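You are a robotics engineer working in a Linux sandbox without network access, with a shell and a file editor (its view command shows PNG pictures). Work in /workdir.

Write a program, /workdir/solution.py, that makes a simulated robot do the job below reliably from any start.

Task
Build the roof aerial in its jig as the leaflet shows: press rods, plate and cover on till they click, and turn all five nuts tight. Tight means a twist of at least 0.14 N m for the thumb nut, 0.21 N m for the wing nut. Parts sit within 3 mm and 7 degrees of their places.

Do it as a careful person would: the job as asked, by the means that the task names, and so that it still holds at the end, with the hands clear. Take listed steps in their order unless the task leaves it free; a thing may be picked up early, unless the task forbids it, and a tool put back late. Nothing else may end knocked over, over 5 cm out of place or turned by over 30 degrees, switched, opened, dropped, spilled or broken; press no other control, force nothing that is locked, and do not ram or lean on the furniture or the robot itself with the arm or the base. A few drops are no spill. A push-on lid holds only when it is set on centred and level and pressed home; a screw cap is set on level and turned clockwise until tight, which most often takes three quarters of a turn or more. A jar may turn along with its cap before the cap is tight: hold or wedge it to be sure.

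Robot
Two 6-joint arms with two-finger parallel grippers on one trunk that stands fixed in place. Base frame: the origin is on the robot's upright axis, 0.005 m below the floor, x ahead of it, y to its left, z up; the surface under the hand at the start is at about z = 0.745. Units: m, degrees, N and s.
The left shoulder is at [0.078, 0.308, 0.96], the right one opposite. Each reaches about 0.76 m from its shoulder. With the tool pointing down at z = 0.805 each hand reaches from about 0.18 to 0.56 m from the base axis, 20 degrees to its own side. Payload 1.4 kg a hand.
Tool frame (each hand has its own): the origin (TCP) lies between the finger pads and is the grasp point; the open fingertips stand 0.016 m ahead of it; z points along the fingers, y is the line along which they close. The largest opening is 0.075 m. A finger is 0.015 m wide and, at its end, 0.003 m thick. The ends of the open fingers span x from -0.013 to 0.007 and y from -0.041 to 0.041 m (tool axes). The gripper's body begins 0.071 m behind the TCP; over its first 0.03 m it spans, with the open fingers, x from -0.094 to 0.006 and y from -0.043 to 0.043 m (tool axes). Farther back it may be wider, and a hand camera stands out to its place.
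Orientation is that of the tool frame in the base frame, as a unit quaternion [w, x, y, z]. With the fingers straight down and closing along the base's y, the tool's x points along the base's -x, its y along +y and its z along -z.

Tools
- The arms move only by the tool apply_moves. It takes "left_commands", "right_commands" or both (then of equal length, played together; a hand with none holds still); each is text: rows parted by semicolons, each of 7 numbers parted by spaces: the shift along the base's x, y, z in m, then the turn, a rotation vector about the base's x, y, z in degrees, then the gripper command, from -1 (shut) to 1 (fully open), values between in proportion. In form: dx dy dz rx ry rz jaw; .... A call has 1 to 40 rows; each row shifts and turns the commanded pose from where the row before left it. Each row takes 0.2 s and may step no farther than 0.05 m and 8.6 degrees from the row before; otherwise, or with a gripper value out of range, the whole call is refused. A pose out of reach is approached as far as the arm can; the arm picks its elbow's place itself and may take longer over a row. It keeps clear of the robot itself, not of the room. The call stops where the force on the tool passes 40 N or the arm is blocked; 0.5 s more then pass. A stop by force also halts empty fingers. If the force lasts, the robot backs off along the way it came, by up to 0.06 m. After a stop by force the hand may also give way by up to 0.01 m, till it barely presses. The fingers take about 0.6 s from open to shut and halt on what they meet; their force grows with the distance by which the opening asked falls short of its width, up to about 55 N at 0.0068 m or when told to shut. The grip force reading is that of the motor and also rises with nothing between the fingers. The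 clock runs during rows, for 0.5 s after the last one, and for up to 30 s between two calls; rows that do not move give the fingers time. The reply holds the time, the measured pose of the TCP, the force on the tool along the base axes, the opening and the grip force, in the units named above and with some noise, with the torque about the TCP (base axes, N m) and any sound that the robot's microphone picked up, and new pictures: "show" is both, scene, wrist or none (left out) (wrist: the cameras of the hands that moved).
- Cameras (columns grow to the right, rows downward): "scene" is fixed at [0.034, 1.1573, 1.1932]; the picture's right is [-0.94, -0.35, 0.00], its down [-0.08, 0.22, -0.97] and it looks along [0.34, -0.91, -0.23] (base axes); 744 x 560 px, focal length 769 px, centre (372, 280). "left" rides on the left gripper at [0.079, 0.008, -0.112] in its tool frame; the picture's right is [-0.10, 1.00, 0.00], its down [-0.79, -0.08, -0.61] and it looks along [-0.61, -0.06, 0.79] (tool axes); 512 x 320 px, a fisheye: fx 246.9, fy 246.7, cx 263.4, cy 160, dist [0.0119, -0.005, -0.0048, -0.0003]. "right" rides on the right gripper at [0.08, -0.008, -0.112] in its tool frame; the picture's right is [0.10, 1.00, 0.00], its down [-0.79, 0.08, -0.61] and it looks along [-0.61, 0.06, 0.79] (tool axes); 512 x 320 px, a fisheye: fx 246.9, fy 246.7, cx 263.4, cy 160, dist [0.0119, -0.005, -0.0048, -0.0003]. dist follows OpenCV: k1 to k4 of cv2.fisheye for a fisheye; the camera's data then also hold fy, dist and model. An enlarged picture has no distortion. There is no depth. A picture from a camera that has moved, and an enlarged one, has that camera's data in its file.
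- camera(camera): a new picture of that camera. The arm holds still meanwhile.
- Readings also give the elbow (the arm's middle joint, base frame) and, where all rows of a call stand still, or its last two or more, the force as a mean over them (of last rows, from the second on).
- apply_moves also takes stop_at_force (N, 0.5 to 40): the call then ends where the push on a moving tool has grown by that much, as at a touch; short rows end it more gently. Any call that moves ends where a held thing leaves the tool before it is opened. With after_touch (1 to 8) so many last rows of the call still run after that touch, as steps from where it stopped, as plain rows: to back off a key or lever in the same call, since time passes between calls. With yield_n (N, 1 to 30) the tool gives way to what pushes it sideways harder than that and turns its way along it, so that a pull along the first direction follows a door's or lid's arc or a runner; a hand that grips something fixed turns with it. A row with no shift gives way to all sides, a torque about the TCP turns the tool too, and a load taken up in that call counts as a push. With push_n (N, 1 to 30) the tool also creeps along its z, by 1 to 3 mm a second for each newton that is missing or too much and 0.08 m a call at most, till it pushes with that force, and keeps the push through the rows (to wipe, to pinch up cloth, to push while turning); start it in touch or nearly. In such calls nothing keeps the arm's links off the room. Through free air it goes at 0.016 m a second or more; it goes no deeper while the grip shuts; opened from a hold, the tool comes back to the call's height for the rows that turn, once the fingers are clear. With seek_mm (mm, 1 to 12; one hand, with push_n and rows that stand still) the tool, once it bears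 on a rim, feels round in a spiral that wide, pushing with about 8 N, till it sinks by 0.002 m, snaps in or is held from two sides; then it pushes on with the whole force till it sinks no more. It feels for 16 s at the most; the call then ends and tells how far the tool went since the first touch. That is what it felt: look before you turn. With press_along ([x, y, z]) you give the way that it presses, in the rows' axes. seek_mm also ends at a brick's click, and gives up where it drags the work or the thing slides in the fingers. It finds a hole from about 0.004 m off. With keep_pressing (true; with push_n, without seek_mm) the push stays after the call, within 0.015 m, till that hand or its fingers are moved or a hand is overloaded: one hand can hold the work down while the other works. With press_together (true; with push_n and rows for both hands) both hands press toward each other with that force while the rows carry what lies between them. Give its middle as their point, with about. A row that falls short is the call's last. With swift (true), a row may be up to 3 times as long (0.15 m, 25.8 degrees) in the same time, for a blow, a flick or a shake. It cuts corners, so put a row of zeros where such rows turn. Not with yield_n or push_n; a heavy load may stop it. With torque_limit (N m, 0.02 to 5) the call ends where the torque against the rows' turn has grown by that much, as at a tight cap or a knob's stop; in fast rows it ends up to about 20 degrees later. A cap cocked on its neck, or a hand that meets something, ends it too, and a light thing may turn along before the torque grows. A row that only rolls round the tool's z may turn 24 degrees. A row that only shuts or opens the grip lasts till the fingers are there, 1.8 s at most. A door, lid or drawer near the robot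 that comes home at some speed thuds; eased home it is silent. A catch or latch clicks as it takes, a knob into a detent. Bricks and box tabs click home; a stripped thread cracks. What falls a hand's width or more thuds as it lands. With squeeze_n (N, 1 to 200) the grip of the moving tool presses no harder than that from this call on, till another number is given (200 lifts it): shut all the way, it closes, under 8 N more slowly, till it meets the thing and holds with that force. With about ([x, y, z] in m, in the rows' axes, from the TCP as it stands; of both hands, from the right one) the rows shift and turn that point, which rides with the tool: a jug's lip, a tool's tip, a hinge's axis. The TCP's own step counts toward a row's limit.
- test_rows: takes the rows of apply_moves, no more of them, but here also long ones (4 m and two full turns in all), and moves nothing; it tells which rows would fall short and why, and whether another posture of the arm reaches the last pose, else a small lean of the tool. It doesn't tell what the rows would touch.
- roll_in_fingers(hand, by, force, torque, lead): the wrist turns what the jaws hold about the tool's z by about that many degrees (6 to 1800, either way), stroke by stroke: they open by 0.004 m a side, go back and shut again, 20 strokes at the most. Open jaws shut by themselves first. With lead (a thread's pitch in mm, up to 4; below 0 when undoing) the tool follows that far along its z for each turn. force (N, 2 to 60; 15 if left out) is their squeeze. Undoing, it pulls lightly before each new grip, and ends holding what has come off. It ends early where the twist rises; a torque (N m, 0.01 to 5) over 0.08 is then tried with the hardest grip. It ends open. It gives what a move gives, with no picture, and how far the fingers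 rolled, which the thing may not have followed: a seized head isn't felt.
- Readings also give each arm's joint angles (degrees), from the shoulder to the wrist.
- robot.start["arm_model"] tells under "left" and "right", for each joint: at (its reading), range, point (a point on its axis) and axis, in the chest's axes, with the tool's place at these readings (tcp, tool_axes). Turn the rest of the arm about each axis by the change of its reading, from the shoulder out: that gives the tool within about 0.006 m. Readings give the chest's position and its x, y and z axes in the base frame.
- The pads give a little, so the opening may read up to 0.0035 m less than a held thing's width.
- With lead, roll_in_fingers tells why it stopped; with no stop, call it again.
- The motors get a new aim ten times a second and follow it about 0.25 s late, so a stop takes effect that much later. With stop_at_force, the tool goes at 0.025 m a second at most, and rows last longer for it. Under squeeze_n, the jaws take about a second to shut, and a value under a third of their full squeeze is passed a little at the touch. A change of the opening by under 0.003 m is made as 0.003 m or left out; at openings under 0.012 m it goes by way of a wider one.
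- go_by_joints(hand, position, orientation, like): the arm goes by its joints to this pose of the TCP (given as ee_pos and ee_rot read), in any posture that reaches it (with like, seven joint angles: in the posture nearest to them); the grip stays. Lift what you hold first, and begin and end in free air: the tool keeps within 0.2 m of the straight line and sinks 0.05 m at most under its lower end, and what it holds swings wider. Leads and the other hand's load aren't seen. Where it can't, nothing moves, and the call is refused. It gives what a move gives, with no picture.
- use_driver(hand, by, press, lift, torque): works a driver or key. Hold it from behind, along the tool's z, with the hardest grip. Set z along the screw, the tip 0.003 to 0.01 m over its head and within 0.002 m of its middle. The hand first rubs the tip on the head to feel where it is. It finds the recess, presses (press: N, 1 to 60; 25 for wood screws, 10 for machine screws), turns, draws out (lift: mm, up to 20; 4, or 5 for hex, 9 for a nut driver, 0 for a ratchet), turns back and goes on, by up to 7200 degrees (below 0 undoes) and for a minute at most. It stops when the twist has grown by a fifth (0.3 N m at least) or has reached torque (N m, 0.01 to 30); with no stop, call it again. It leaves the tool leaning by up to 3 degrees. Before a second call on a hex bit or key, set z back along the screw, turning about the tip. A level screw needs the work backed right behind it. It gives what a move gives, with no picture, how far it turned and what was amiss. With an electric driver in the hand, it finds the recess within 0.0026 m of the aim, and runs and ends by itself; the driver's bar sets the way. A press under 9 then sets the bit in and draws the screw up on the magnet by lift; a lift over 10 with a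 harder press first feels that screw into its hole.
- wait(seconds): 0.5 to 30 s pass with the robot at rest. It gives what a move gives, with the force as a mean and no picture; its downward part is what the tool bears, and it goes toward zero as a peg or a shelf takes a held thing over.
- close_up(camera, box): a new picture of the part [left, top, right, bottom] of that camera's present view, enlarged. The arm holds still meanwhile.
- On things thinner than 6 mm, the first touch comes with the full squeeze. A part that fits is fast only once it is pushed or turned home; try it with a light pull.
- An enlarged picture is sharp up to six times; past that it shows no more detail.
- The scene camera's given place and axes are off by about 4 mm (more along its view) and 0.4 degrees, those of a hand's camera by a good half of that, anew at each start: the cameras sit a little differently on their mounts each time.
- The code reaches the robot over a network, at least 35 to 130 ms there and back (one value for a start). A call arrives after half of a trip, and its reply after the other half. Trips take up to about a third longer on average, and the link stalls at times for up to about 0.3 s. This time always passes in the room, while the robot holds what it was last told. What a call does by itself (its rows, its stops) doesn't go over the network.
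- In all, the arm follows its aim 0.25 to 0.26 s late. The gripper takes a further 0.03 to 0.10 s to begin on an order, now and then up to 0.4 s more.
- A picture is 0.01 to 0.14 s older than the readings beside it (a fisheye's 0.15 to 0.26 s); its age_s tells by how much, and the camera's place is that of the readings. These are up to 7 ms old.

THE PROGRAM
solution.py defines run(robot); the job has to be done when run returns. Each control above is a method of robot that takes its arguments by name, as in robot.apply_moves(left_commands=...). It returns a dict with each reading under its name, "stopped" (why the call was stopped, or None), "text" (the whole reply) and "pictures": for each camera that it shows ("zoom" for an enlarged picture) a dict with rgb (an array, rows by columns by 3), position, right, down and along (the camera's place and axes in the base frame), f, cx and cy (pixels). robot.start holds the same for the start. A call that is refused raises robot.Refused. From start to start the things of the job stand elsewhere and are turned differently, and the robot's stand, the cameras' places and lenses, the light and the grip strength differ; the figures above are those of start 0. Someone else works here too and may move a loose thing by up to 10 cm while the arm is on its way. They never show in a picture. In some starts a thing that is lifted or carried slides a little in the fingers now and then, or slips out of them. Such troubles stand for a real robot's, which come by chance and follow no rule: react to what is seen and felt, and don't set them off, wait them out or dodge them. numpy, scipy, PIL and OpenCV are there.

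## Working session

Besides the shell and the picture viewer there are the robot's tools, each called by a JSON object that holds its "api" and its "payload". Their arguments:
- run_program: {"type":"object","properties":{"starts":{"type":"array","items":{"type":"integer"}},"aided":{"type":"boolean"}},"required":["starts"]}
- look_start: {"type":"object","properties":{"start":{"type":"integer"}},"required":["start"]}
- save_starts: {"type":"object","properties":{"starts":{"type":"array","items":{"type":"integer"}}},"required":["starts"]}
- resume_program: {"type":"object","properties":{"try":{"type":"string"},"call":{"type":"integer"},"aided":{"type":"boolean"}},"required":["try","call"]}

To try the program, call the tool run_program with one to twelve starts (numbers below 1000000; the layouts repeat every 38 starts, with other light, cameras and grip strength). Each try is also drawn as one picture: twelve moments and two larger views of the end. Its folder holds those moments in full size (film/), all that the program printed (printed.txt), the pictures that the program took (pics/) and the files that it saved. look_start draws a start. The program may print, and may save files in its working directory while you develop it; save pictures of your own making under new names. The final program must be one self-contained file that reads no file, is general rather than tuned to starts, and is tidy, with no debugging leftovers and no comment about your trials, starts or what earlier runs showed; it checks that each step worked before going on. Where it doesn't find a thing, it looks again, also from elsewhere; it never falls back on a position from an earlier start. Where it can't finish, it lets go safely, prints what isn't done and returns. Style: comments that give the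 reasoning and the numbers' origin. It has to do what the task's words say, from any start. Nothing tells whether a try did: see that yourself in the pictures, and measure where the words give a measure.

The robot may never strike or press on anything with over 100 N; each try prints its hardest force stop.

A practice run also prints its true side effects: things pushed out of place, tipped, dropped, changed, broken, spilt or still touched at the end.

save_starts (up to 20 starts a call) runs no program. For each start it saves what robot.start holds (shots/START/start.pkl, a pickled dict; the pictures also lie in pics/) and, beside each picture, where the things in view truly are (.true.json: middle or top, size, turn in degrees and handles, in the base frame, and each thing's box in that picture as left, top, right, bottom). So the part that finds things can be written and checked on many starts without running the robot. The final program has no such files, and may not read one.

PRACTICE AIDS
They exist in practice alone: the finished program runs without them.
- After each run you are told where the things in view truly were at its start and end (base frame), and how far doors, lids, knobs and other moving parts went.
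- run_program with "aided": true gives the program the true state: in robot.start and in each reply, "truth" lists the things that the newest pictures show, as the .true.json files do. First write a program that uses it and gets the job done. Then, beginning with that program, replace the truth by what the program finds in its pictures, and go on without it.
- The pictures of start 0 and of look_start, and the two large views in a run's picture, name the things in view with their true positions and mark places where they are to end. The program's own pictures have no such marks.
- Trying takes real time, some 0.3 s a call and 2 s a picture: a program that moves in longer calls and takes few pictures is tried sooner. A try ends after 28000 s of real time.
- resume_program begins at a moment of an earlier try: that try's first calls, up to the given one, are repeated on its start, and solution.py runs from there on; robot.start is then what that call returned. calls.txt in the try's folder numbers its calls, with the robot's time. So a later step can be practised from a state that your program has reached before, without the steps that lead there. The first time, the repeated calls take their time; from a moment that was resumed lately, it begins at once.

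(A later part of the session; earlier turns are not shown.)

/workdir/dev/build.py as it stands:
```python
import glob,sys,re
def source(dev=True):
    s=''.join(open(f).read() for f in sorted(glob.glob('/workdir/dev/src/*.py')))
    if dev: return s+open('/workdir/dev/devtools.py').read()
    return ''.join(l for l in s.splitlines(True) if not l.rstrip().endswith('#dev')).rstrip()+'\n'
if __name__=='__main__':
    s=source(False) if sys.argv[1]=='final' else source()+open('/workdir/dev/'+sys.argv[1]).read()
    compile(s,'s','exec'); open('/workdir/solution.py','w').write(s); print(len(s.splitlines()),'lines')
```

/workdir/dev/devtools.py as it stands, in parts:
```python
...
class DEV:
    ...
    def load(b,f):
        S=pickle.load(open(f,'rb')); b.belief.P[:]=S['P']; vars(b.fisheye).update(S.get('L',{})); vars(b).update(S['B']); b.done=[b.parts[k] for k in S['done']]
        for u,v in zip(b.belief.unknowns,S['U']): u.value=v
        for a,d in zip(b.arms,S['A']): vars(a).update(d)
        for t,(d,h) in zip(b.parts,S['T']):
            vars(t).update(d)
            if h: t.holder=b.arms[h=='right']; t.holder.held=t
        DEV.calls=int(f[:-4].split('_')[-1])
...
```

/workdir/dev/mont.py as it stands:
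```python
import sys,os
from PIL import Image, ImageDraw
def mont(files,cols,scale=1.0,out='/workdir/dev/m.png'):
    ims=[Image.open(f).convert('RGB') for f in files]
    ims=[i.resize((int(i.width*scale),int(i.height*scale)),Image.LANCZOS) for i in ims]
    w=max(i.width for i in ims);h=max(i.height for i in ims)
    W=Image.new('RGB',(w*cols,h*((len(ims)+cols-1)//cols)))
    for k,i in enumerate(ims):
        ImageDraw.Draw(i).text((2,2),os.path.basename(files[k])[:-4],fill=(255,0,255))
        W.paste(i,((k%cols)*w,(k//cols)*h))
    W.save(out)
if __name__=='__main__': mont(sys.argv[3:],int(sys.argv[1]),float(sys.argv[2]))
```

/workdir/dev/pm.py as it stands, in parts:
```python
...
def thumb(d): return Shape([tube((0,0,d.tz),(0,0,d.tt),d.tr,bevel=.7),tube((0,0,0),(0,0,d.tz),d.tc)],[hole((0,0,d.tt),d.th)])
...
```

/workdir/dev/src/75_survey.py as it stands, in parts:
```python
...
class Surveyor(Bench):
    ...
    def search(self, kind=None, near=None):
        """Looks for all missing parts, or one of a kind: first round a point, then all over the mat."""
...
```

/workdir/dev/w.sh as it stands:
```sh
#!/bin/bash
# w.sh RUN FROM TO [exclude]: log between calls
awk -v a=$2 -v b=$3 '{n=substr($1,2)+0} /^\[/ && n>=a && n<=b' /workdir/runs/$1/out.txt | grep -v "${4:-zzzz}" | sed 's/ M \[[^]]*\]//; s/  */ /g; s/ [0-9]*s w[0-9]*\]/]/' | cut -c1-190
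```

```bash
cd /workdir/dev; ./w.sh 041_start0 750 862 "swing\| fit " | head -70;  ./w.sh 041_start0 889 925 "swing\| fit " | head -40; cat src/25_parts.py
```

```text
[753] settle 2 [-0.9 -1.8 -5.2]
[754] gap 49.0 50.0 55.0
[754] lift (array([0., 0., 3.]), array([ 0., 0., 41.])) -0.57
[760] seen [-2.3 -0.7 13.8 -0.1 0.5 -0. ] F [1.5, 0.7, -0.7] gap 49.0
[765] settle 4 [-0.8 -0.3 -0.7]
[766] sink 7 [-0.7 -0.3 11.6 -0. 0.2 -0. ] F [1.7, 1.4, 3.3] gap 49.0
[769] seen [-1.3 -0.3 14.6 -0. 0.5 0. ] F [1.2, 1.0, -0.4] gap 49.0
[774] settle 4 [-0.9 -1.1 -1. ]
[775] sink 7 [ 0.8 -0.1 7.3 0. -0.3 -0. ] F [0.7, -0.3, 2.2] gap 49.0
[776] sink 1 [ 0.8 -0.2 6.6 0. -0.4 -0.1] F [0.2, -0.3, 5.6] gap 49.0
[777] sink -0 [ 0.8 -0. 6.7 0.1 -0.3 -0.1] F [0.3, -2.3, 6.7] gap 49.0
[780] seen [-0.5 -0.8 14.8 -0.1 0.2 -0. ] F [0.5, 0.2, -0.5] gap 49.0
[785] settle 4 [-0.8 -1. 0.3]
[786] sink 7 [ 0.6 0.1 7.6 0. -0.2 -0.1] F [-0.6, -0.8, 0.6] gap 49.0
[787] sink 1 [ 0.7 0.1 7.1 0. -0.2 -0.1] F [-0.6, -1.1, 4.0] gap 49.0
[788] sink -0 [ 0.8 0.1 7. 0. -0.2 -0.1] F [0.5, 0.1, 5.2] gap 49.0
[791] seen [-0.3 -0.6 15.7 -0.1 0.2 0. ] F [-1.0, -1.1, -0.6] gap 49.0
[796] settle 4 [-0.9 0. -0.9]
[797] sink 7 [ 0.6 0.4 7.5 0.1 -0.1 0.1] F [-0.2, 0.2, 1.3] gap 49.0
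[798] sink 1 [ 0.6 0.3 7. 0.1 -0. 0.1] F [-0.3, -1.1, 3.2] gap 49.0
[799] sink -0 [ 0.7 0.4 6.8 0.1 -0.1 0.1] F [-1.5, -0.5, 4.8] gap 49.0
[802] seen [-0.6 0.1 14.9 -0.1 0.4 0. ] F [-0.8, -1.1, -0.8] gap 49.0
[807] settle 4 [-0.8 -0.3 -1.6]
[808] sink 7 [ 1. 2.2 7.7 0.1 -0.2 0.1] F [-0.8, -0.9, -1.3] gap 49.0
[809] sink 1 [ 1.1 2. 6.8 0.1 -0.3 0.2] F [-0.4, -0.1, 4.7] gap 49.0
[810] sink -0 [ 1.1 2.1 6.6 0.1 -0.3 0.2] F [0.4, -0.6, 6.0] gap 49.0
[813] seen [-1.8 0.5 15.1 -0.1 0.3 0.2] F [1.2, 0.5, -0.7] gap 49.0
[818] settle 4 [0.4 0.6 1. ]
[819] sink 7 [ 0.7 -0.9 7.3 0. -0.1 -0.2] F [-0.8, -0.2, -0.1] gap 49.0
[820] sink 1 [ 0.7 -0.9 6.8 0. -0.1 -0.2] F [0.0, -0.3, 3.9] gap 49.0
[821] sink -0 [ 0.7 -0.9 6.8 0. -0.1 -0.2] F [-0.8, -0.6, 5.0] gap 49.0
[824] seen [ 2.5 0.1 14.6 0.2 -0.1 -0.1] F [-1.6, -0.1, -0.6] gap 49.0
[829] settle 4 [-1.1 -1.2 -1.1]
[830] sink 7 [ 0.7 1.1 7.3 0.1 -0.1 -0. ] F [-1.9, -0.3, 0.5] gap 49.0
[831] sink 1 [ 0.5 1.1 6.7 0.1 -0.1 -0. ] F [0.3, -1.3, 4.1] gap 49.0
[832] sink -0 [ 0.5 1.1 6.7 0.1 -0.1 0. ] F [-1.7, -1.2, 4.1] gap 49.0
[835] seen [-0.8 0.8 14.1 -0. 0.2 0. ] F [-1.7, -0.4, -0.8] gap 49.0
[840] settle 4 [-0.7 0.5 -0.5]
[841] sink 7 [-1.1 0.8 11.7 0.2 -0.1 0. ] F [0.2, 0.5, 4.2] gap 49.0
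[844] seen [ 3. 0.6 18.3 0.2 -0.2 0.1] F [-1.5, -0.3, -1.3] gap 49.0
[849] settle 4 [-0.8 -0. -0.4]
[850] sink 7 [ 0.6 -0.8 7.6 -0. -0. 0.1] F [-1.9, -0.4, 0.4] gap 49.0
[851] sink 1 [ 0.6 -0.8 7.3 -0. -0. 0.1] F [-0.7, -1.4, 2.2] gap 49.0
[852] sink -0 [ 0.6 -0.8 7.2 -0. -0. 0.1] F [-1.3, -1.7, 2.8] gap 49.0
[855] seen [-2.2 1. 14.7 -0.2 0.4 0. ] F [-2.0, -0.6, -1.6] gap 49.0
[860] settle 4 [0.4 0.3 0.5]
[861] sink 7 [-1.7 0.7 11.3 0. 0.1 -0. ] F [-1.1, -0.9, 3.3] gap 49.0
[889] settle 1 [ 0.3 -1. 0.4]
[889] down [ 0.3 -1. 0.4 -0.2 0.1 -0. ] F [-0.3, -1.0, -0.2] gap 49.0
[892] plan plate 1.35 right final [-136.9 149.1 -0.1] -> [ 0. -4.1 36. ] up 0 0 w 50.0 tip [-0. -0.7 13.1] lean 10 10
[895] settle 0 [0.5 1.6 1. ]
[896] settle 0 [-0.5 0.2 0.6]
[897] gap 48.8 50.0 55.0
[897] lift (array([0., 0., 3.]), array([ 0., 0., 41.])) -0.57
[903] seen [-1.3 0.3 15.5 -0.1 0.1 0.1] F [-1.5, -0.2, -1.2] gap 48.8
[908] settle 4 [ 0.6 1. -0.1]
[909] sink 7 [ 0.1 0.4 6.2 -0. 0.1 -0.1] F [-1.2, -0.4, -0.5] gap 48.8
[910] sink 1 [ 0.2 -0.6 1.6 -0.2 -0. -0.1] F [1.5, -0.1, 0.0] gap 48.8
[911] lift (array([0., 0., 3.]), array([ 0., 0., 41.])) -0.68
[913] end [ 0.3 -0.3 0.3 -0.1 -0.2 -0.1]
[916] settle 0 [-0. -0.9 1.7]
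[924] !! apply_moves ['heard: snap']
[924] pressed 25 ['snap'] [-2.8 -1.3 -4.7] [0.8, 0.9, 22.7]
# ----------------------------------------------------------------------------
# The kit. Sizes are measured from close pictures of the parts. A part's origin
# is the middle of its underside. The world's axes are the jig's: x across the
# boom and away from the robot, y along it to the left, z up from the mat.
# ----------------------------------------------------------------------------

SIDES = (-1, 1)
BOOM_TOP = 46
ROD_HOLES = [279.6 - 38 * k for k in range(7)]
PLATE_HOLE = -4.1
SHORT_STUD = -142.1
LONG_STUDS = (-194.1, -262.1)
MAT = np.array([175, 468])  # the mat reaches at least this far from the jig's middle
TEAL = np.array([0.48, 0.04])  # its chroma in white light
OFF_MAT = 0.25  # half the way from that to grey

# The leaflet's steps. seat is the part's place, entry how far above that it first
# meets a stud, a rail or the boom, and finish what makes it fast.
Step = namedtuple("Step", "kind seat entry finish")


def step(kind, x, y, height, yaw, entry, finish=None):
    return Step(kind, shift(x, y, BOOM_TOP + height) @ turn(Z * yaw), entry, finish)


STEPS = [
    *(step(size + " rod", 0, y, -12, 90, 12, "press")
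      for size, y in zip(["short"] * 2 + ["medium"] * 3 + ["long"] * 2, ROD_HOLES)),
    step("plate", 0, PLATE_HOLE, -12, 90, 12, "press"),
    step("dipole", 0, PLATE_HOLE - 23.5, 5, -90, 17),
    step("balun", 0, PLATE_HOLE, 8, 90, 14),
    *(step("thumb nut", x, PLATE_HOLE, 11, 0, 11, "screw") for x in (21, -21)),
    step("cover", 0, PLATE_HOLE, 5, 90, 5.4, "press"),
    step("reflector", 0, SHORT_STUD + 22.2, -11.5, -90, 19),
    step("washer", 0, SHORT_STUD, 4, 0, 15),
    step("wing nut", 0, SHORT_STUD, 8, 0, 11, "screw"),
    step("saddle", 0, np.mean(LONG_STUDS), 0, 90, 28),
    step("strap", 0, np.mean(LONG_STUDS), 14, 90, 14),
    *(step("wing nut", 0, y, 17, 0, 11, "screw") for y in LONG_STUDS),
]


def stud(x, y, bottom, top, radius):
    return [tube((x, y, bottom), (x, y, top - 1), radius, weight=0.5),
            tube((x, y, top - 1), (x, y, top), radius, radius - 0.8, weight=0.7)]


def jig_shape():
    top = BOOM_TOP
    solids = [box(9, (-277.7, 288.6), (top - 1, top)), box(9, (-277.7, 288.6), (28, top - 1), weight=0.15),
              box(9, (-57.2, -43.2), (top, top + 5), bevel=0.5),
              *stud(0, SHORT_STUD, top, top + 19, 3)]
    for y in LONG_STUDS:
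        solids += stud(0, y, top, top + 28, 3)
    for cap in ((-281.7, -277.7), (288.6, 292.6)):
        solids.append(box(9, cap, (28, top + 0.3), bevel=0.5))
    # The boom has half a millimetre of play in the wooden stops and cradles.
    for stop in ((-293, -282), (293.3, 304.3)):
        solids.append(box(16, stop, (0, 40), bevel=0.3, weight=0.3))
    for y in (222.4, -142.2):
        solids.append(box(9.5, (y - 7, y + 7), (0, 28), weight=0.3))
        solids += [box((9.5 * s, 24 * s), (y - 7, y + 7), (0, 42), bevel=0.3, weight=0.3) for s in SIDES]
    return Shape(solids, [hole((0, y, top), 3) for y in ROD_HOLES + [PLATE_HOLE]], spacing=2)


def rod_shape(half):
    solids = [box(8, 13.8, (12, 26), bevel=1), tube((0, 0, 6), (0, 0, 12), 2.5, weight=0.3),
              tube((0, 8 - half, 19.5), (0, half - 8, 19.5), 4, weight=0.15)]
    for s in SIDES:
        solids += [box(8, (9.3 * s, 13.8 * s), (0, 12), bevel=0.5),
                   tube((0, (half - 7.7) * s, 19.5), (0, half * s, 19.5), 4.2, bevel=0.5)]
    return Shape(solids)


def plate_shape():
    solids = [box(25, 46, (12, 17), bevel=0.7)]
    for s in SIDES:
        solids += [box((18.8 * s, 21.2 * s), 42, (17, 22.4), bevel=0.7, weight=0.4),
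                   box(20, (9.3 * s, 13.8 * s), (0, 12), weight=0),
                   *stud(0, 21 * s, 17, 34, 2.5)]
    return Shape(solids)


def dipole_shape():
    solids = [tube((23, -103, 6.5), (23, 103, 6.5), 3.5, weight=0.2)]
    for s in SIDES:
        bend = [(23.2 * np.cos(a), (103 + 23.2 * np.sin(a)) * s, 6.5) for a in np.linspace(0, np.pi, 7)]
        path = bend + [(-23.5, 38 * s, 6.5)]
        solids += [tube(a, b, 3.5, weight=0.2) for a, b in zip(path, path[1:])]
        solids.append(box((-31.7, -15.3), (12 * s, 40 * s), (0, 3)))
    return Shape(solids, [hole((-23.5, 21 * s, 3), 3) for s in SIDES])


def balun_shape():
    return Shape([box(12, 31, (0, 3)), box(8, 5.7, (3, 14), bevel=2, weight=0.3)],
                 [hole((0, 21 * s, 3), 3) for s in SIDES])


def thumb_nut_shape():
    return Shape([tube((0, 0, 7), (0, 0, 16), 11.2, bevel=0.7), tube((0, 0, 0), (0, 0, 7), 7.4)],
                 [hole((0, 0, 16), 2.5)], spacing=1)


def cover_shape():
    return Shape([box(25, 46, (0, 30), bevel=0.7)])


def reflector_shape():
    solids = [box((-34.3, 35.8), 13.9, (11.5, 15.3)), box((-28.3, -16.3), 8.5, (15.3, 111.5), bevel=0.7)]
    solids += [box((-34.3, -4.1), (9.3 * s, 13.9 * s), (0, 11.5), weight=0.3) for s in SIDES]
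    solids += [tube((-22.4, -135, z), (-22.4, 135, z), 2.5, weight=0.3) for z in (36.4, 70.5, 104.6)]
    return Shape(solids, [hole((22.2, 0, 15.3), 3.6)])


def washer_shape():
    return Shape([tube((0, 0, 0), (0, 0, 4), 11.6)], [hole((0, 0, 4), 3.3)], spacing=1)


def wing_nut_shape():
    wing = [(5, 0.7), (16.3, 9.3), (16.3, 19), (11, 19), (5, 8.3)]
    solids = [Solid([(x * s, y, z) for x, z in wing for y in (-1.5, 1.5)]) for s in SIDES]
    return Shape(solids + [tube((0, 0, 0), (0, 0, 9.3), 6.7)],
                 [hole((0, 0, 9.3), 3.1, weight=1), hole((0, 0, 0), 3.1, axis=-Z, weight=1)], spacing=1)


def mirrored_profile(points):
    return [Solid([(x * s, y, z) for x, z in points for y in (-12, 12)]) for s in SIDES]


def saddle_shape():
    return Shape(mirrored_profile([(0, 0), (0, 3.5), (14, 13.7), (46, 13.7), (46, 0)]),
                 [hole((34 * s, 0, 13.7), 3.5) for s in SIDES])


def strap_shape():
    return Shape(mirrored_profile([(0, 14.5), (0, 17.5), (15.2, 3), (15.2, 0)])
                 + mirrored_profile([(15.2, 0), (15.2, 3), (46, 3), (46, 0)]),
                 [hole((34 * s, 0, 3), 3.5) for s in SIDES])
```

```bash
cd /workdir/dev; ./w.sh 041_start0 740 758; python - <<'E'
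import json,glob
for f in glob.glob('/workdir/shots/0/pics/*.true.json')+glob.glob('/workdir/shots/0/*.true.json'):
    d=json.load(open(f))
    s=json.dumps(d)
    import re
    for m in re.finditer(r'\{[^{}]*thumb[^{}]*\}',s): print(f[-25:],m.group(0)[:260])
E
grep "\] part" ../runs/041_start0/out.txt | cut -c1-150; cat devtools.py | head -120
```

```text
[743] settle 1 [ 1. -1.1 0.8]
[743] down [ 0.9 -1.1 0.8 -0. 0.1 -0.1] F [-0.5, 0.7, -0.1] gap 31.7
[746] fit 336 r wing nut sc 0.7 len 181 d [ 0.5 -1.9 0.2] [-0.1 -0.1 0.1] sur 1.03
[746] plan wing nut 1.21 right final [-134.5 -179.8 0. ] -> [ 0. -262.1 71. ] up 0 0 w 13.4 tip [0. 0. 2.5] lean 0 0
[746] plan plate 2.2 right final [-141.9 267.9 -0. ] -> [ 0. -4.1 36. ] up 0 0 w 50.0 tip [-0. -1.4 13.2] lean 20 20
[746] swing right 4 22
[748] fit 337 r plate sc 0.81 len 473 d [ 1.3 -0.5 -2.1] [-0.3 0.1 -0.3] sur 2.17
[749] settle 0 [-1.6 1.6 1.2]
[753] settle 2 [-0.9 -1.8 -5.2]
[754] gap 49.0 50.0 55.0
[754] lift (array([0., 0., 3.]), array([ 0., 0., 41.])) -0.57
[756] fit 338 r plate held sc 0.79 len 382 d [ 0. -0.1 1.1] [ 0.1 -0.1 0.1] sur 1.08
[756] swing right 4 22
[758] fit 339 r jig sc 0.77 len 92 d [-1. -0.9 -0.6] [-0. 0. -0.] sur 2.5
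[758] fit 340 r long rod sc 0.8 len 144 d [ 0. 0. -0.7] [-0. -0.1 -0. ] sur 1.11
[758] fit 341 r plate held sc 0.77 len 382 d [ 0.1 -0.1 0.7] [-0.5 -1.5 -0.3] sur 5.58
/pics/000_scene.true.json {"name": "thumb nut", "centre": [0.505, -0.167, 0.765], "size": [0.022, 0.021, 0.016], "yaw": -77.0, "tilt": 0, "foot_top_z": [0.757, 0.773], "box": [385, 325, 395, 333]}
/pics/000_scene.true.json {"name": "thumb nut", "centre": [0.413, -0.052, 0.765], "size": [0.022, 0.021, 0.016], "yaw": -108.0, "tilt": 0, "foot_top_z": [0.757, 0.773], "box": [410, 345, 423, 358]}
/pics/000_right.true.json {"name": "thumb nut", "centre": [0.505, -0.167, 0.765], "size": [0.022, 0.021, 0.016], "yaw": -77.0, "tilt": 0, "foot_top_z": [0.757, 0.773]}
/pics/000_right.true.json {"name": "thumb nut", "centre": [0.413, -0.052, 0.765], "size": [0.022, 0.021, 0.016], "yaw": -108.0, "tilt": 0, "foot_top_z": [0.757, 0.773], "box": [352, 117, 366, 131]}
0/pics/000_left.true.json {"name": "thumb nut", "centre": [0.505, -0.167, 0.765], "size": [0.022, 0.021, 0.016], "yaw": -77.0, "tilt": 0, "foot_top_z": [0.757, 0.773]}
0/pics/000_left.true.json {"name": "thumb nut", "centre": [0.413, -0.052, 0.765], "size": [0.022, 0.021, 0.016], "yaw": -108.0, "tilt": 0, "foot_top_z": [0.757, 0.773], "box": [56, 153, 65, 164]}
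[228 159s w280] part short rod (array([-83.6, 416.6,  13. ]), 'z0 -0.1 tilt 0 yaw -180')
[228 159s w280] part short rod (array([206.8, 291.7,   8. ]), 'z0 -0.2 tilt 90 yaw -119')
[228 159s w280] part medium rod (array([-83.4, 340.4,  13. ]), 'z0 -0.0 tilt 0 yaw -180')
[228 159s w280] part medium rod (array([  2.6, 454.9,   8. ]), 'z0 -0.1 tilt 90 yaw -175')
[228 159s w280] part medium rod (array([ 83.9, 378.5,  13. ]), 'z0 -0.1 tilt 0 yaw -180')
[228 159s w280] part long rod (array([-83.5, 378.2,  13. ]), 'z0 -0.2 tilt 1 yaw -180')
[228 159s w280] part long rod (array([ 83.6, 416.4,  13. ]), 'z0 -0.1 tilt 1 yaw -180')
[228 159s w280] part plate (array([-141.9,  267.8,   17.1]), 'z0 -0.2 tilt 1 yaw -178')
[228 159s w280] part dipole (array([   0.4, -338.6,   13.2]), 'z0 8.2 tilt 1 yaw -0')
[228 159s w280] part balun (array([132. , 241.4,  15.2]), 'z0 8.0 tilt 0 yaw -90')
[228 159s w280] part thumb nut False
[228 159s w280] part thumb nut (array([-78.4,  79.1,   8. ]), 'z0 0.0 tilt 0 yaw 89')
[228 159s w280] part cover (array([-114.5,   -7.1,   15.1]), 'z0 0.1 tilt 0 yaw 174')
[228 159s w280] part reflector (array([  -1.1, -419.5,   58.5]), 'z0 2.6 tilt 0 yaw 180')
[228 159s w280] part washer (array([ -78.1, -154.5,   11.5]), 'z0 9.4 tilt 0 yaw 90')
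[228 159s w280] part wing nut (array([-156.3, -228.7,    7. ]), 'z0 0.0 tilt 88 yaw -71')
[228 159s w280] part saddle (array([  79. , -214.1,    6.8]), 'z0 -0.2 tilt 0 yaw -180')
[228 159s w280] part strap (array([ 139.4, -214. ,   17.1]), 'z0 8.3 tilt 0 yaw -180')
[228 159s w280] part wing nut (array([-90.4, -67.8,   7. ]), 'z0 0.0 tilt 88 yaw -139')
[228 159s w280] part wing nut (array([  59.4, -126.6,    7. ]), 'z0 0.0 tilt 88 yaw 175')
# appended to development builds only
import os,sys,time,pickle
np.set_printoptions(suppress=True,linewidth=200,precision=1)
class DEV:
    out=sys.stdout; log=[]; meas=[]; n=0; calls=0; t=0; t0=time.time(); draw=True; fast=False; limit=1e99; dir='.'
    @staticmethod
    def say(*a): print('[%d %.0fs w%.0f]'%(DEV.calls,DEV.t,time.time()-DEV.t0),*[round(float(x),2) if isinstance(x,(float,np.floating)) else x for x in a],file=DEV.out,flush=True)
    @staticmethod
    def show(fit,tag):
        DEV.n+=1
        if not DEV.draw: return
        im=np.ascontiguousarray(fit.picture.rgb[...,::-1]).astype(np.uint8)
        for T,c in((fit.guess,(0,160,255)),(fit.T,(255,0,255))):
            f=copy.copy(fit); f.T=T
            for u in np.round(fit.picture.pixels(at(T,f.edges()[0]))).astype(int)[::2 if c[0]==0 else 1]: im[u[1]:u[1]+2,u[0]:u[0]+2]=c
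        cv2.imwrite(DEV.dir+'/f%04d_%03d_%s.jpg'%(DEV.calls,DEV.n,tag.replace(' ','')),im)
    @staticmethod
    def fit(bench,arm,thing,fit,guess,surprise):
        DEV.show(fit,thing.kind.name)
        if fit.score>0.4 and not thing.holder: DEV.meas.append(dict(call=DEV.calls,side=arm.side,thing=-1 if thing is bench.jig else bench.parts.index(thing),motors=arm.motors,play=arm.play,ja=getattr(arm,'reply')[arm.side+'_joint angles'],score=fit.score,read=fit.reading(),aim=arm.aim,held=bool(arm.held)))
        W=thing.pose(); c=shift(*(thing.shape.middle if thing is not bench.jig else (0,arm.pose()[1,3],46))); d=as_six(inv(guess.T@c)@fit.T@c)
        DEV.say('  fit',DEV.n,arm.side[0],thing.kind.name,'held' if thing.holder else '','sc',fit.score,'len',round(fit.length),'d',W[:3,:3]@d[:3],W[:3,:3]@d[3:],'sur',surprise)
    @staticmethod
    def plan(p,cost,m):
        if not m: return DEV.say('plan',p.thing.kind.name,'NONE',as_six(p.thing.pose()))
        P=p.thing.pose()
        DEV.say('plan',p.thing.kind.name,cost,m.arm.side,'final' if m.final else 'via',P[:3,3],'->',m.target[:3,3],'up %.0f %.0f'%(angle(P[:3,2],Z),angle(m.target[:3,2],Z)),'w',m.grip.width,'tip',at(m.grip.T,Z*16),'lean %.0f %.0f'%(angle((P@m.grip.T)[:3,2],-Z),angle((m.target@m.grip.T)[:3,2],-Z)))
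    @staticmethod
    def blob(middle,radius,kind,fits,fit):
        if fit: DEV.show(fit,'B%02d'%(fit.score*100)+fit.kind.name)
        DEV.say(' blob',DEV.n,middle[:2].round(),round(radius),kind and kind.name,[(f.kind.name,round(float(f.score),2),round(f.length),*(f.note if f is fit else())) for f in sorted(filter(None,fits),key=lambda f:-f.score)[:3]])
    @staticmethod
    def masks(rgb,masks,clear):
        if not DEV.draw or os.path.exists('m%04d.jpg'%DEV.calls): return
        o=np.zeros(rgb.shape,np.uint8)+60
        for (k,m),c in list(zip(masks,[(0,0,255),(0,255,255),(255,0,0),(255,255,255)]))[::-1]: o[m]=c
        o[~clear]//=4; cv2.imwrite('m%04d.jpg'%DEV.calls,np.vstack([rgb[...,::-1].astype(np.uint8),o]))
    @staticmethod
    def check(b):
        tr=list(truth_poses(b.kinds,b.robot.seen.values(),b.stand.value)) if b.robot.seen else []
        for t in b.parts:
            DEV.say('part',t.kind.name,t.known and (t.middle(),'z0 %.1f tilt %.0f yaw %.0f'%(at(t.pose(),t.shape.corners)[:,2].min(),angle(t.pose()[:3,2],Z),bearing(t.pose()[:3,1]))))
    @staticmethod
    def save(b,tag):
        S=dict(L=vars(b.fisheye),P=b.belief.P,U=[u.value for u in b.belief.unknowns],rests=b.rests,
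            A=[{k:v for k,v in vars(a).items() if isinstance(v,(np.ndarray,float,int,bool))} for a in b.arms],
            T=[({k:v for k,v in vars(t).items() if k not in('kind','shape','place','holder')},t.holder and t.holder.side) for t in b.parts],
            B={k:v for k,v in vars(b).items() if isinstance(v,(np.ndarray,float,int,bool))},done=[b.parts.index(t) for t in getattr(b,'done',[])])
        pickle.dump((DEV.log,DEV.meas),open('log.pkl','wb'))
        pickle.dump(S,open('state_%s_%d.pkl'%(tag,DEV.calls),'wb'))
    @staticmethod
    def load(b,f):
        S=pickle.load(open(f,'rb')); b.belief.P[:]=S['P']; vars(b.fisheye).update(S.get('L',{})); vars(b).update(S['B']); b.done=[b.parts[k] for k in S['done']]
        for u,v in zip(b.belief.unknowns,S['U']): u.value=v
        for a,d in zip(b.arms,S['A']): vars(a).update(d)
        for t,(d,h) in zip(b.parts,S['T']):
            vars(t).update(d)
            if h: t.holder=b.arms[h=='right']; t.holder.held=t
        DEV.calls=int(f[:-4].split('_')[-1])
class Spy:
    def __init__(s,r): s.r=r; s.start=r.start; s.Refused=r.Refused; s.log=[]; s.seen={}; s.truth=r.start.get('truth',[]); s.fix()
    def fix(s):
        if 'scene' not in s.start.get('pictures',{}):
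            f='/workdir/shots/%s/start.pkl'%os.getcwd().split('start')[-1]
            old=pickle.load(open(f if os.path.exists(f) else '/workdir/shots/0/start.pkl','rb'))
            s.start={**old,**s.start,'pictures':old['pictures']}
    def __getattr__(s,n):
        def f(**k):
            if time.time()>DEV.limit or os.path.exists('/workdir/STOP'): raise RuntimeError('time limit')
            r=getattr(s.r,n)(**k); DEV.calls+=1; DEV.t=r.get('time_s',DEV.t); s.truth=r.get('truth',s.truth)
            odd=[l for l in r['text'].split('\n') if not re.match(r'(left|right)(_| joints)|chest|time_s|stops so far',l)] if n not in('camera','close_up') else []
            odd=[l for l in odd if not l.startswith('stops so far')]
            if odd: DEV.say('  !!',n,odd)
            return r
        return f
def truth_jig(truth):
    g=lambda n:[t for t in truth if t['name']==n][0]
    bal,dip=g('balun board'),g('dipole loop'); d=np.subtract(bal['centre'],dip['centre'])
    J=turn(Z*(bearing(d)-bearing([136,582.6]))); J[:3,3]=np.multiply(dip['centre'],1000)-at(J,[0,-342.6,0]); J[2,3]=bal['foot_top_z'][0]*1000-10
    return J
NAMES={'short director rod':'short rod','medium director rod':'medium rod','long director rod':'long rod','terminal plate':'plate','terminal cover':'cover','dipole loop':'dipole','balun board':'balun','thumb nut':'thumb nut','reflector grid':'reflector','nylon washer':'washer','mast saddle':'saddle','mast strap':'strap','wing nut':'wing nut'}
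def truth_poses(kinds,truth,J):
    for t in truth:
        if t['name'] in NAMES:
            k=kinds[NAMES[t['name']]]
            yield k,inv(J)@shift(*np.multiply(t['centre'],1000))@turn(Z*t['yaw'])@turn(Y*t['tilt'])@shift(*-k.shape.middle)
def _rel(s,t,seat,a=None):
    a=a or t.holder; r=as_six(inv(shift(*seat[:3,3]))@t.pose()@inv(seat)@shift(*seat[:3,3]))
    DEV.say('    ',s,r,*(('F',a.reply[a.side+'_wrist_force'],'M',a.reply[a.side+'_ft_torque'],'gap',a.gap) if a else ()))
DEV.rel=_rel
```

View /workdir/runs/041_start0/film.png

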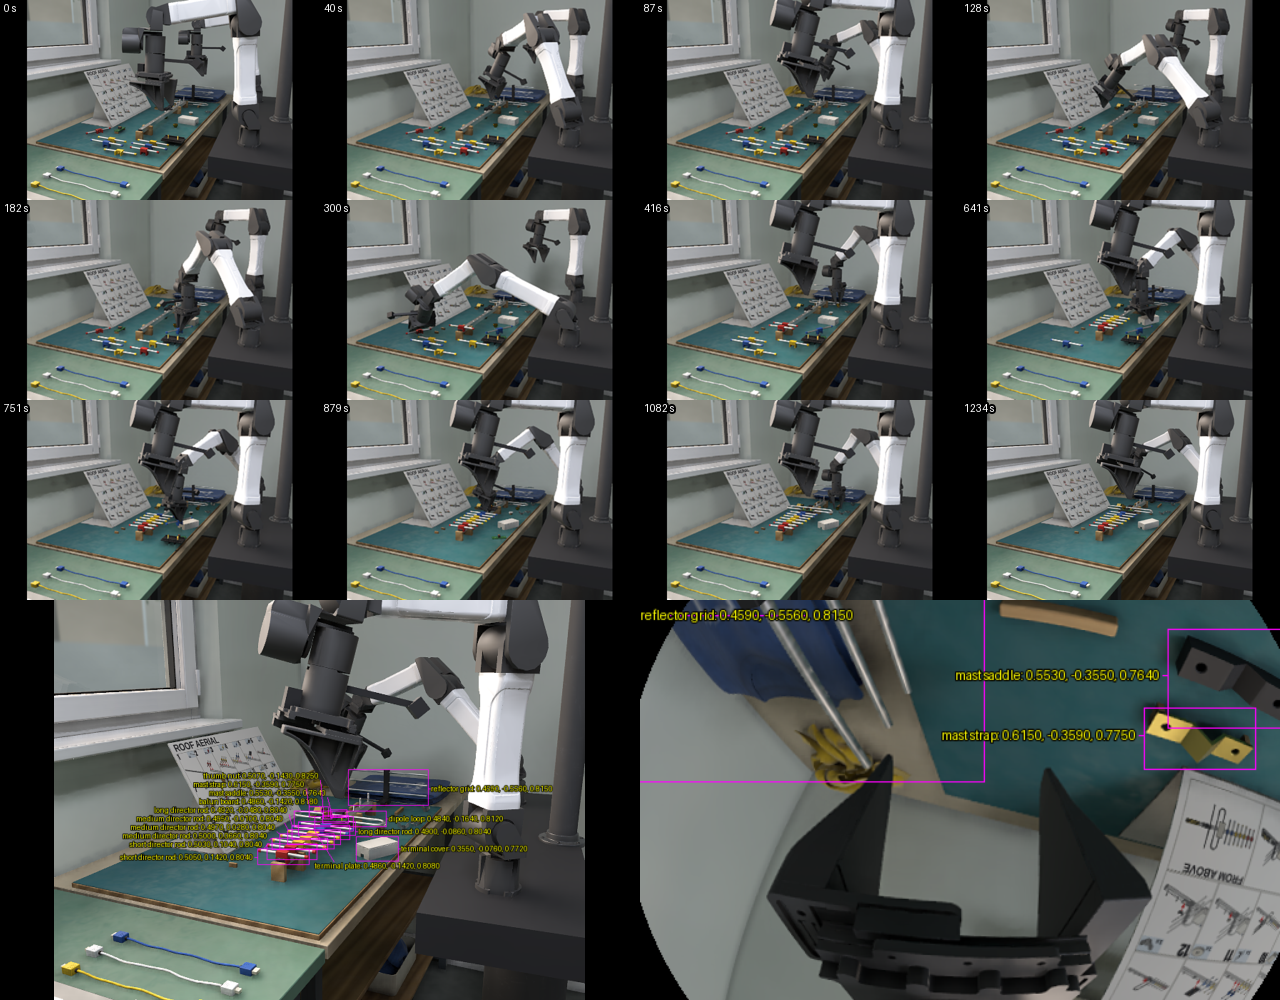

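```bash
cd /workdir/dev; ./w.sh 041_start0 1 228 "swing\|\] part" | grep -v "fit.*jig" | awk '{print $1,$2,$3,$4,$5,$6,$7,$8,$9,$10,$11,$12,$13}' | python -c "
import sys,re
for l in sys.stdin:
    m=re.search(r'blob \d+ \[ *(-?\d+)\. +(-?\d+)\.',l)
    if m and abs(int(m[1])-21)<45 and abs(int(m[2])+28)<70: print(l.strip())
"; ls ../runs/041_start0/m0[0-2]*.jpg | tr '\n' ' ' | sed 's#../runs/041_start0/##g'; python mont.py 4 0.9 ../runs/041_start0/m00{19,26,34,55,60,67,74}.jpg ../runs/041_start0/m01{50,55,61,68,71}.jpg
```

```text
[152] blob 98 [-5. 31.] 5 None [('thumb nut', 0.22, 162, 42, 0)]
m0019.jpg m0020.jpg m0021.jpg m0022.jpg m0026.jpg m0034.jpg m0035.jpg m0043.jpg m0051.jpg m0052.jpg m0055.jpg m0060.jpg m0061.jpg m0062.jpg m0063.jpg m0064.jpg m0067.jpg m0068.jpg m0074.jpg m0075.jpg m0080.jpg m0082.jpg m0083.jpg m0088.jpg m0096.jpg m0106.jpg m0110.jpg m0114.jpg m0119.jpg m0125.jpg m0129.jpg m0135.jpg m0141.jpg m0147.jpg m0150.jpg m0155.jpg m0161.jpg m0168.jpg m0171.jpg m0174.jpg m0177.jpg m0183.jpg m0189.jpg m0195.jpg m0200.jpg m0205.jpg m0210.jpg m0218.jpg m0224.jpg 
```

View /workdir/dev/m.png

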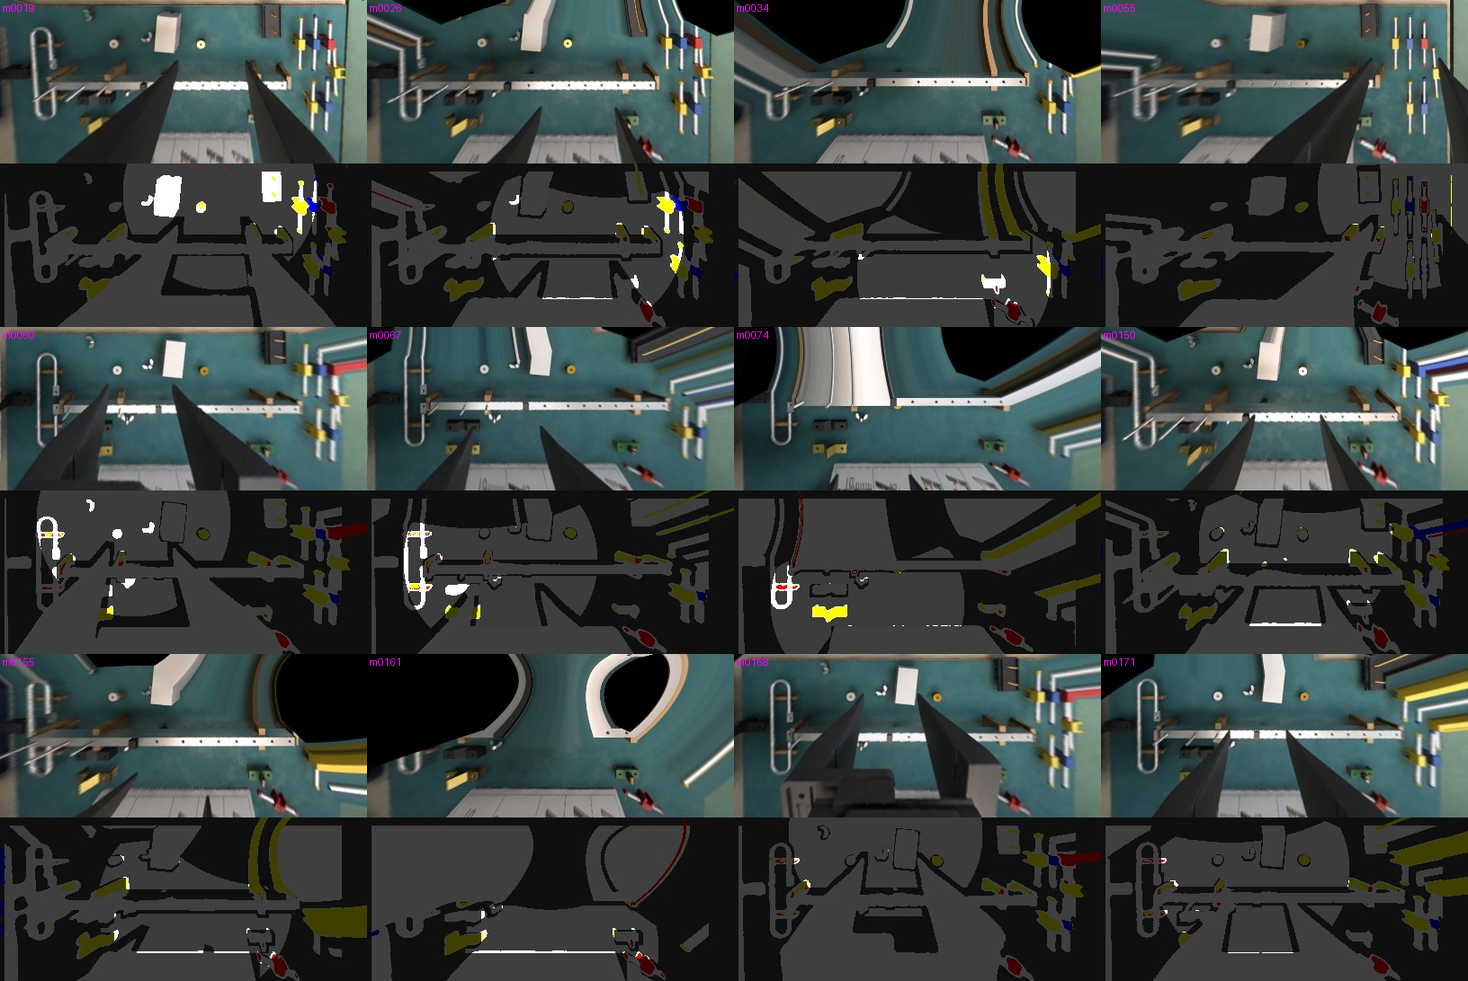

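```bash
cd /workdir/dev; cat off.py; cat > t40.py <<'E'
import pickle,sys,numpy as np
np.set_printoptions(suppress=True,linewidth=200,precision=2)
L,_=pickle.load(open('/workdir/runs/%s/log.pkl'%sys.argv[1],'rb'))
for l in L:
    if int(sys.argv[2])<=l['call']<=int(sys.argv[3]): print(l['call'],l['n'],'goal',l['goal'].round(1),'step',l['goal']-l['first'],'miss',l['q']-l['goal'])
E
python t40.py 041_start0 747 754; echo; python t40.py 041_start0 304 343; grep -n "" ../runs/041_start0/calls.txt | sed -n '750,754p' | cut -c1-400
```

```text
import os
os.environ['OPENBLAS_NUM_THREADS']='1'
import build,glob,json
open('/tmp/dev_%d.py'%os.getpid(),'w').write(build.source())
exec(compile(build.source(),'/tmp/dev_%d.py'%os.getpid(),'exec'))
from types import SimpleNamespace as NS
_k=[]
_mk=make_kinds
def make_kinds():
    if not _k: _k.append(_mk())
    return _k[0]
def offline(s,cls=None):
    st=pickle.load(open(f'/workdir/shots/{s}/start.pkl','rb'))
    tr=list({(t['name'],tuple(t['centre'])):t for f in glob.glob(f'/workdir/shots/{s}/pics/*.true.json') for t in json.load(open(f))['things']}.values())
    b=(cls or Bench)(NS(start=st)); J=truth_jig(tr); b.stand.value=J
    for k,T in truth_poses(b.kinds,tr,J):
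        t=next(t for t in b.parts if t.kind is k and not t.known); t.known=True; t.place.value=k.grounded(T) if abs(at(T,k.shape.corners)[:,2].min())<1.5 else T
    return b
def loaded(f):
    f=glob.glob('/workdir/runs/'+f)[0]; b=Job(NS(start=pickle.load(open('/workdir/shots/0/start.pkl','rb')))); DEV.load(b,f); return b
747 22 goal [ 58.3  60.5  48.   60.7 -16.8 -60.5] step [ 89.03  26.79 -67.55  10.09 -47.64  -0.87] miss [ 0.01  0.6  -0.87  0.23  0.29 -0.08]
749 4 goal [ 57.4  63.7  47.4  58.2 -16.8 -59.9] step [-0.9   2.74 -0.02 -2.49 -0.21  0.63] miss [ 0.22  0.05 -0.45  0.36  0.06 -0.2 ]
750 4 goal [ 57.   65.3  47.2  56.7 -16.7 -59.5] step [-0.62  1.56  0.26 -1.92  0.02  0.63] miss [ 0.1   0.51 -0.12 -0.19 -0.1  -0.13]
751 2 goal [ 57.   65.3  47.2  56.7 -16.7 -59.5] step [-0.09 -0.54  0.14  0.19  0.1   0.13] miss [ 0.06  0.68 -0.32  0.01 -0.1  -0.12]
752 2 goal [ 57.   65.3  47.2  56.7 -16.7 -59.5] step [-0.06 -0.68  0.32 -0.01  0.1   0.12] miss [ 0.03  0.58 -0.37  0.45 -0.1  -0.12]
753 2 goal [ 57.   65.3  47.2  56.7 -16.7 -59.5] step [-0.03 -0.59  0.37 -0.45  0.1   0.12] miss [ 0.03  0.52  0.11 -0.07 -0.1  -0.12]

304 11 goal [-18.9  59.7  69.7  11.5  -6.9 -96.7] step [  7.48  12.67   7.46 -60.2  -13.76  -2.26] miss [ 0.11  0.29 -0.06  0.24 -0.3  -0.05]
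306 4 goal [-19.   66.5  60.8  13.6  -6.3 -96.3] step [-0.25  6.52 -8.83  1.82  0.91  0.45] miss [ 0.04 -0.27  0.21 -0.2   0.01 -0.28]
307 4 goal [-19.2  70.2  55.9  14.8  -6.2 -96.2] step [-0.19  3.89 -5.11  1.44  0.1   0.4 ] miss [ 0.06 -0.3   0.15  0.35  0.03 -0.29]
308 2 goal [-19.2  70.2  55.9  14.8  -6.2 -96.2] step [-0.06  0.29 -0.15 -0.35 -0.03  0.29] miss [ 0.03 -0.19 -0.21  0.41  0.03 -0.07]
309 2 goal [-19.2  70.2  55.9  14.8  -6.2 -96.2] step [-0.03  0.19  0.21 -0.41 -0.03  0.07] miss [ 0.03 -0.08  0.02  0.08  0.02 -0.07]
312 5 goal [-18.8  60.8  68.   12.2  -6.4 -96.5] step [ 0.42 -9.2  12.09 -2.24 -0.41 -0.14] miss [-0.18  0.28 -0.3  -0.15  0.34  0.26]
313 7 goal [  -6.1   67.5   56.5   17.1  -21.8 -110.4] step [ 12.87   6.47 -11.27   5.11 -15.68 -14.12] miss [-0.08  0.29  0.13 -0.11  0.39  0.25]
315 3 goal [ -8.8  63.7  64.8   9.5 -11.9 -99.2] step [-2.67 -4.05  8.27 -7.66  9.53 10.87] miss [-0.08  0.07 -0.29  0.3   0.04  0.31]
317 4 goal [ -9.4  69.4  56.9  11.7 -11.7 -98.8] step [-0.41  5.64 -7.57  1.87  0.11  0.09] miss [-0.09  0.05 -0.09  0.32  0.01 -0.09]
318 4 goal [ -9.7  73.3  51.3  13.4 -11.5 -98.6] step [-0.19  3.86 -5.57  1.37  0.18  0.31] miss [ 0.1  -0.05  0.11  0.07  0.14 -0.02]
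319 2 goal [ -9.7  73.4  51.2  13.4 -11.5 -98.6] step [-0.1   0.07 -0.14 -0.06 -0.14  0.02] miss [ 0.02 -0.07  0.29 -0.53  0.   -0.01]
322 6 goal [ -8.9  63.5  65.    9.7 -12.  -99.2] step [ 0.75 -9.82 13.48 -3.17 -0.34 -0.55] miss [-0.04  0.26 -0.04 -0.08  0.08  0.25]
323 2 goal [ -8.9  63.5  64.9   9.7 -12.  -99.2] step [ 0.04 -0.24  0.    0.09 -0.07 -0.24] miss [-0.04  0.09 -0.04  0.04 -0.03 -0.25]
325 4 goal [  -4.3   69.6   51.6   22.5  -26.4 -116.7] step [  4.66   5.98 -13.26  12.67 -14.43 -17.29] miss [ 0.04  0.74 -1.05  0.9  -0.    0.22]
327 4 goal [  -5.3   77.7   39.    26.8  -26.  -116.1] step [ -0.98   7.45 -11.88   3.74   0.29   0.3 ] miss [ 0.1  -0.11 -0.68  0.5  -0.1  -0.22]
328 2 goal [  -5.3   77.5   39.3   26.7  -26.  -116.1] step [-0.11 -0.03  0.99 -0.66  0.1   0.23] miss [ 0.02 -0.02 -0.46  0.23 -0.07  0.02]
329 4 goal [  -5.9   82.4   31.6   29.2  -25.7 -115.5] step [-0.62  4.91 -7.25  2.36  0.44  0.51] miss [ 0.12 -1.06  1.29 -0.59 -0.24 -0.29]
330 2 goal [  -5.9   82.3   31.7   29.2  -25.7 -115.5] step [-0.13  0.98 -1.12  0.5   0.24  0.29] miss [ 0.   -0.27  0.05 -0.46 -0.1   0.19]
331 2 goal [  -5.9   82.3   31.8   29.1  -25.7 -115.5] step [-0.    0.24  0.02  0.42  0.1  -0.19] miss [-0.03  0.   -0.81  0.58 -0.07  0.19]
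332 2 goal [  -5.9   82.3   31.9   29.1  -25.7 -115.5] step [ 0.03 -0.03  0.86 -0.61  0.07 -0.19] miss [-0.06  0.12 -1.41  0.75 -0.04  0.2 ]
335 6 goal [  -4.2   70.8   49.    24.1  -26.7 -117. ] step [  1.7  -11.86  18.55  -5.07  -0.77  -1.61] miss [-0.08  0.    0.48 -0.66  0.02  0.37]
336 7 goal [ -16.4   59.1   71.    12.1  -11.8 -102.9] step [-12.12 -11.73  21.46 -11.38  14.88  13.68] miss [-0.18  0.84 -0.74  1.01  0.11  0.04]
338 2 goal [ -14.5   57.8   73.6   12.4  -16.9 -109.5] step [ 2.15 -2.11  3.34 -0.65 -5.25 -6.64] miss [-0.03  0.47 -0.16 -0.26 -0.01  0.08]
340 4 goal [ -14.9   63.6   66.1   14.   -17.6 -109.7] step [-0.36  5.46 -7.52  1.9  -0.59 -0.19] miss [ 0.05  0.15 -0.24  0.03  0.04  0.19]
341 4 goal [ -15.3   66.8   62.1   14.6  -17.3 -109.3] step [-0.49  3.05 -3.68  0.57  0.23  0.18] miss [ 0.13  0.02 -0.21  0.29  0.11 -0.11]
342 2 goal [ -15.3   66.8   62.1   14.6  -17.3 -109.3] step [-0.13 -0.02  0.22 -0.29 -0.11  0.11] miss [ 0.04  0.09 -0.25  0.35  0.16 -0.22]
750:750 811.7 s apply_moves
751:751 812.7 s apply_moves
752:752 813.7 s apply_moves
753:753 814.6 s apply_moves
754:754 816.1 s apply_moves
```

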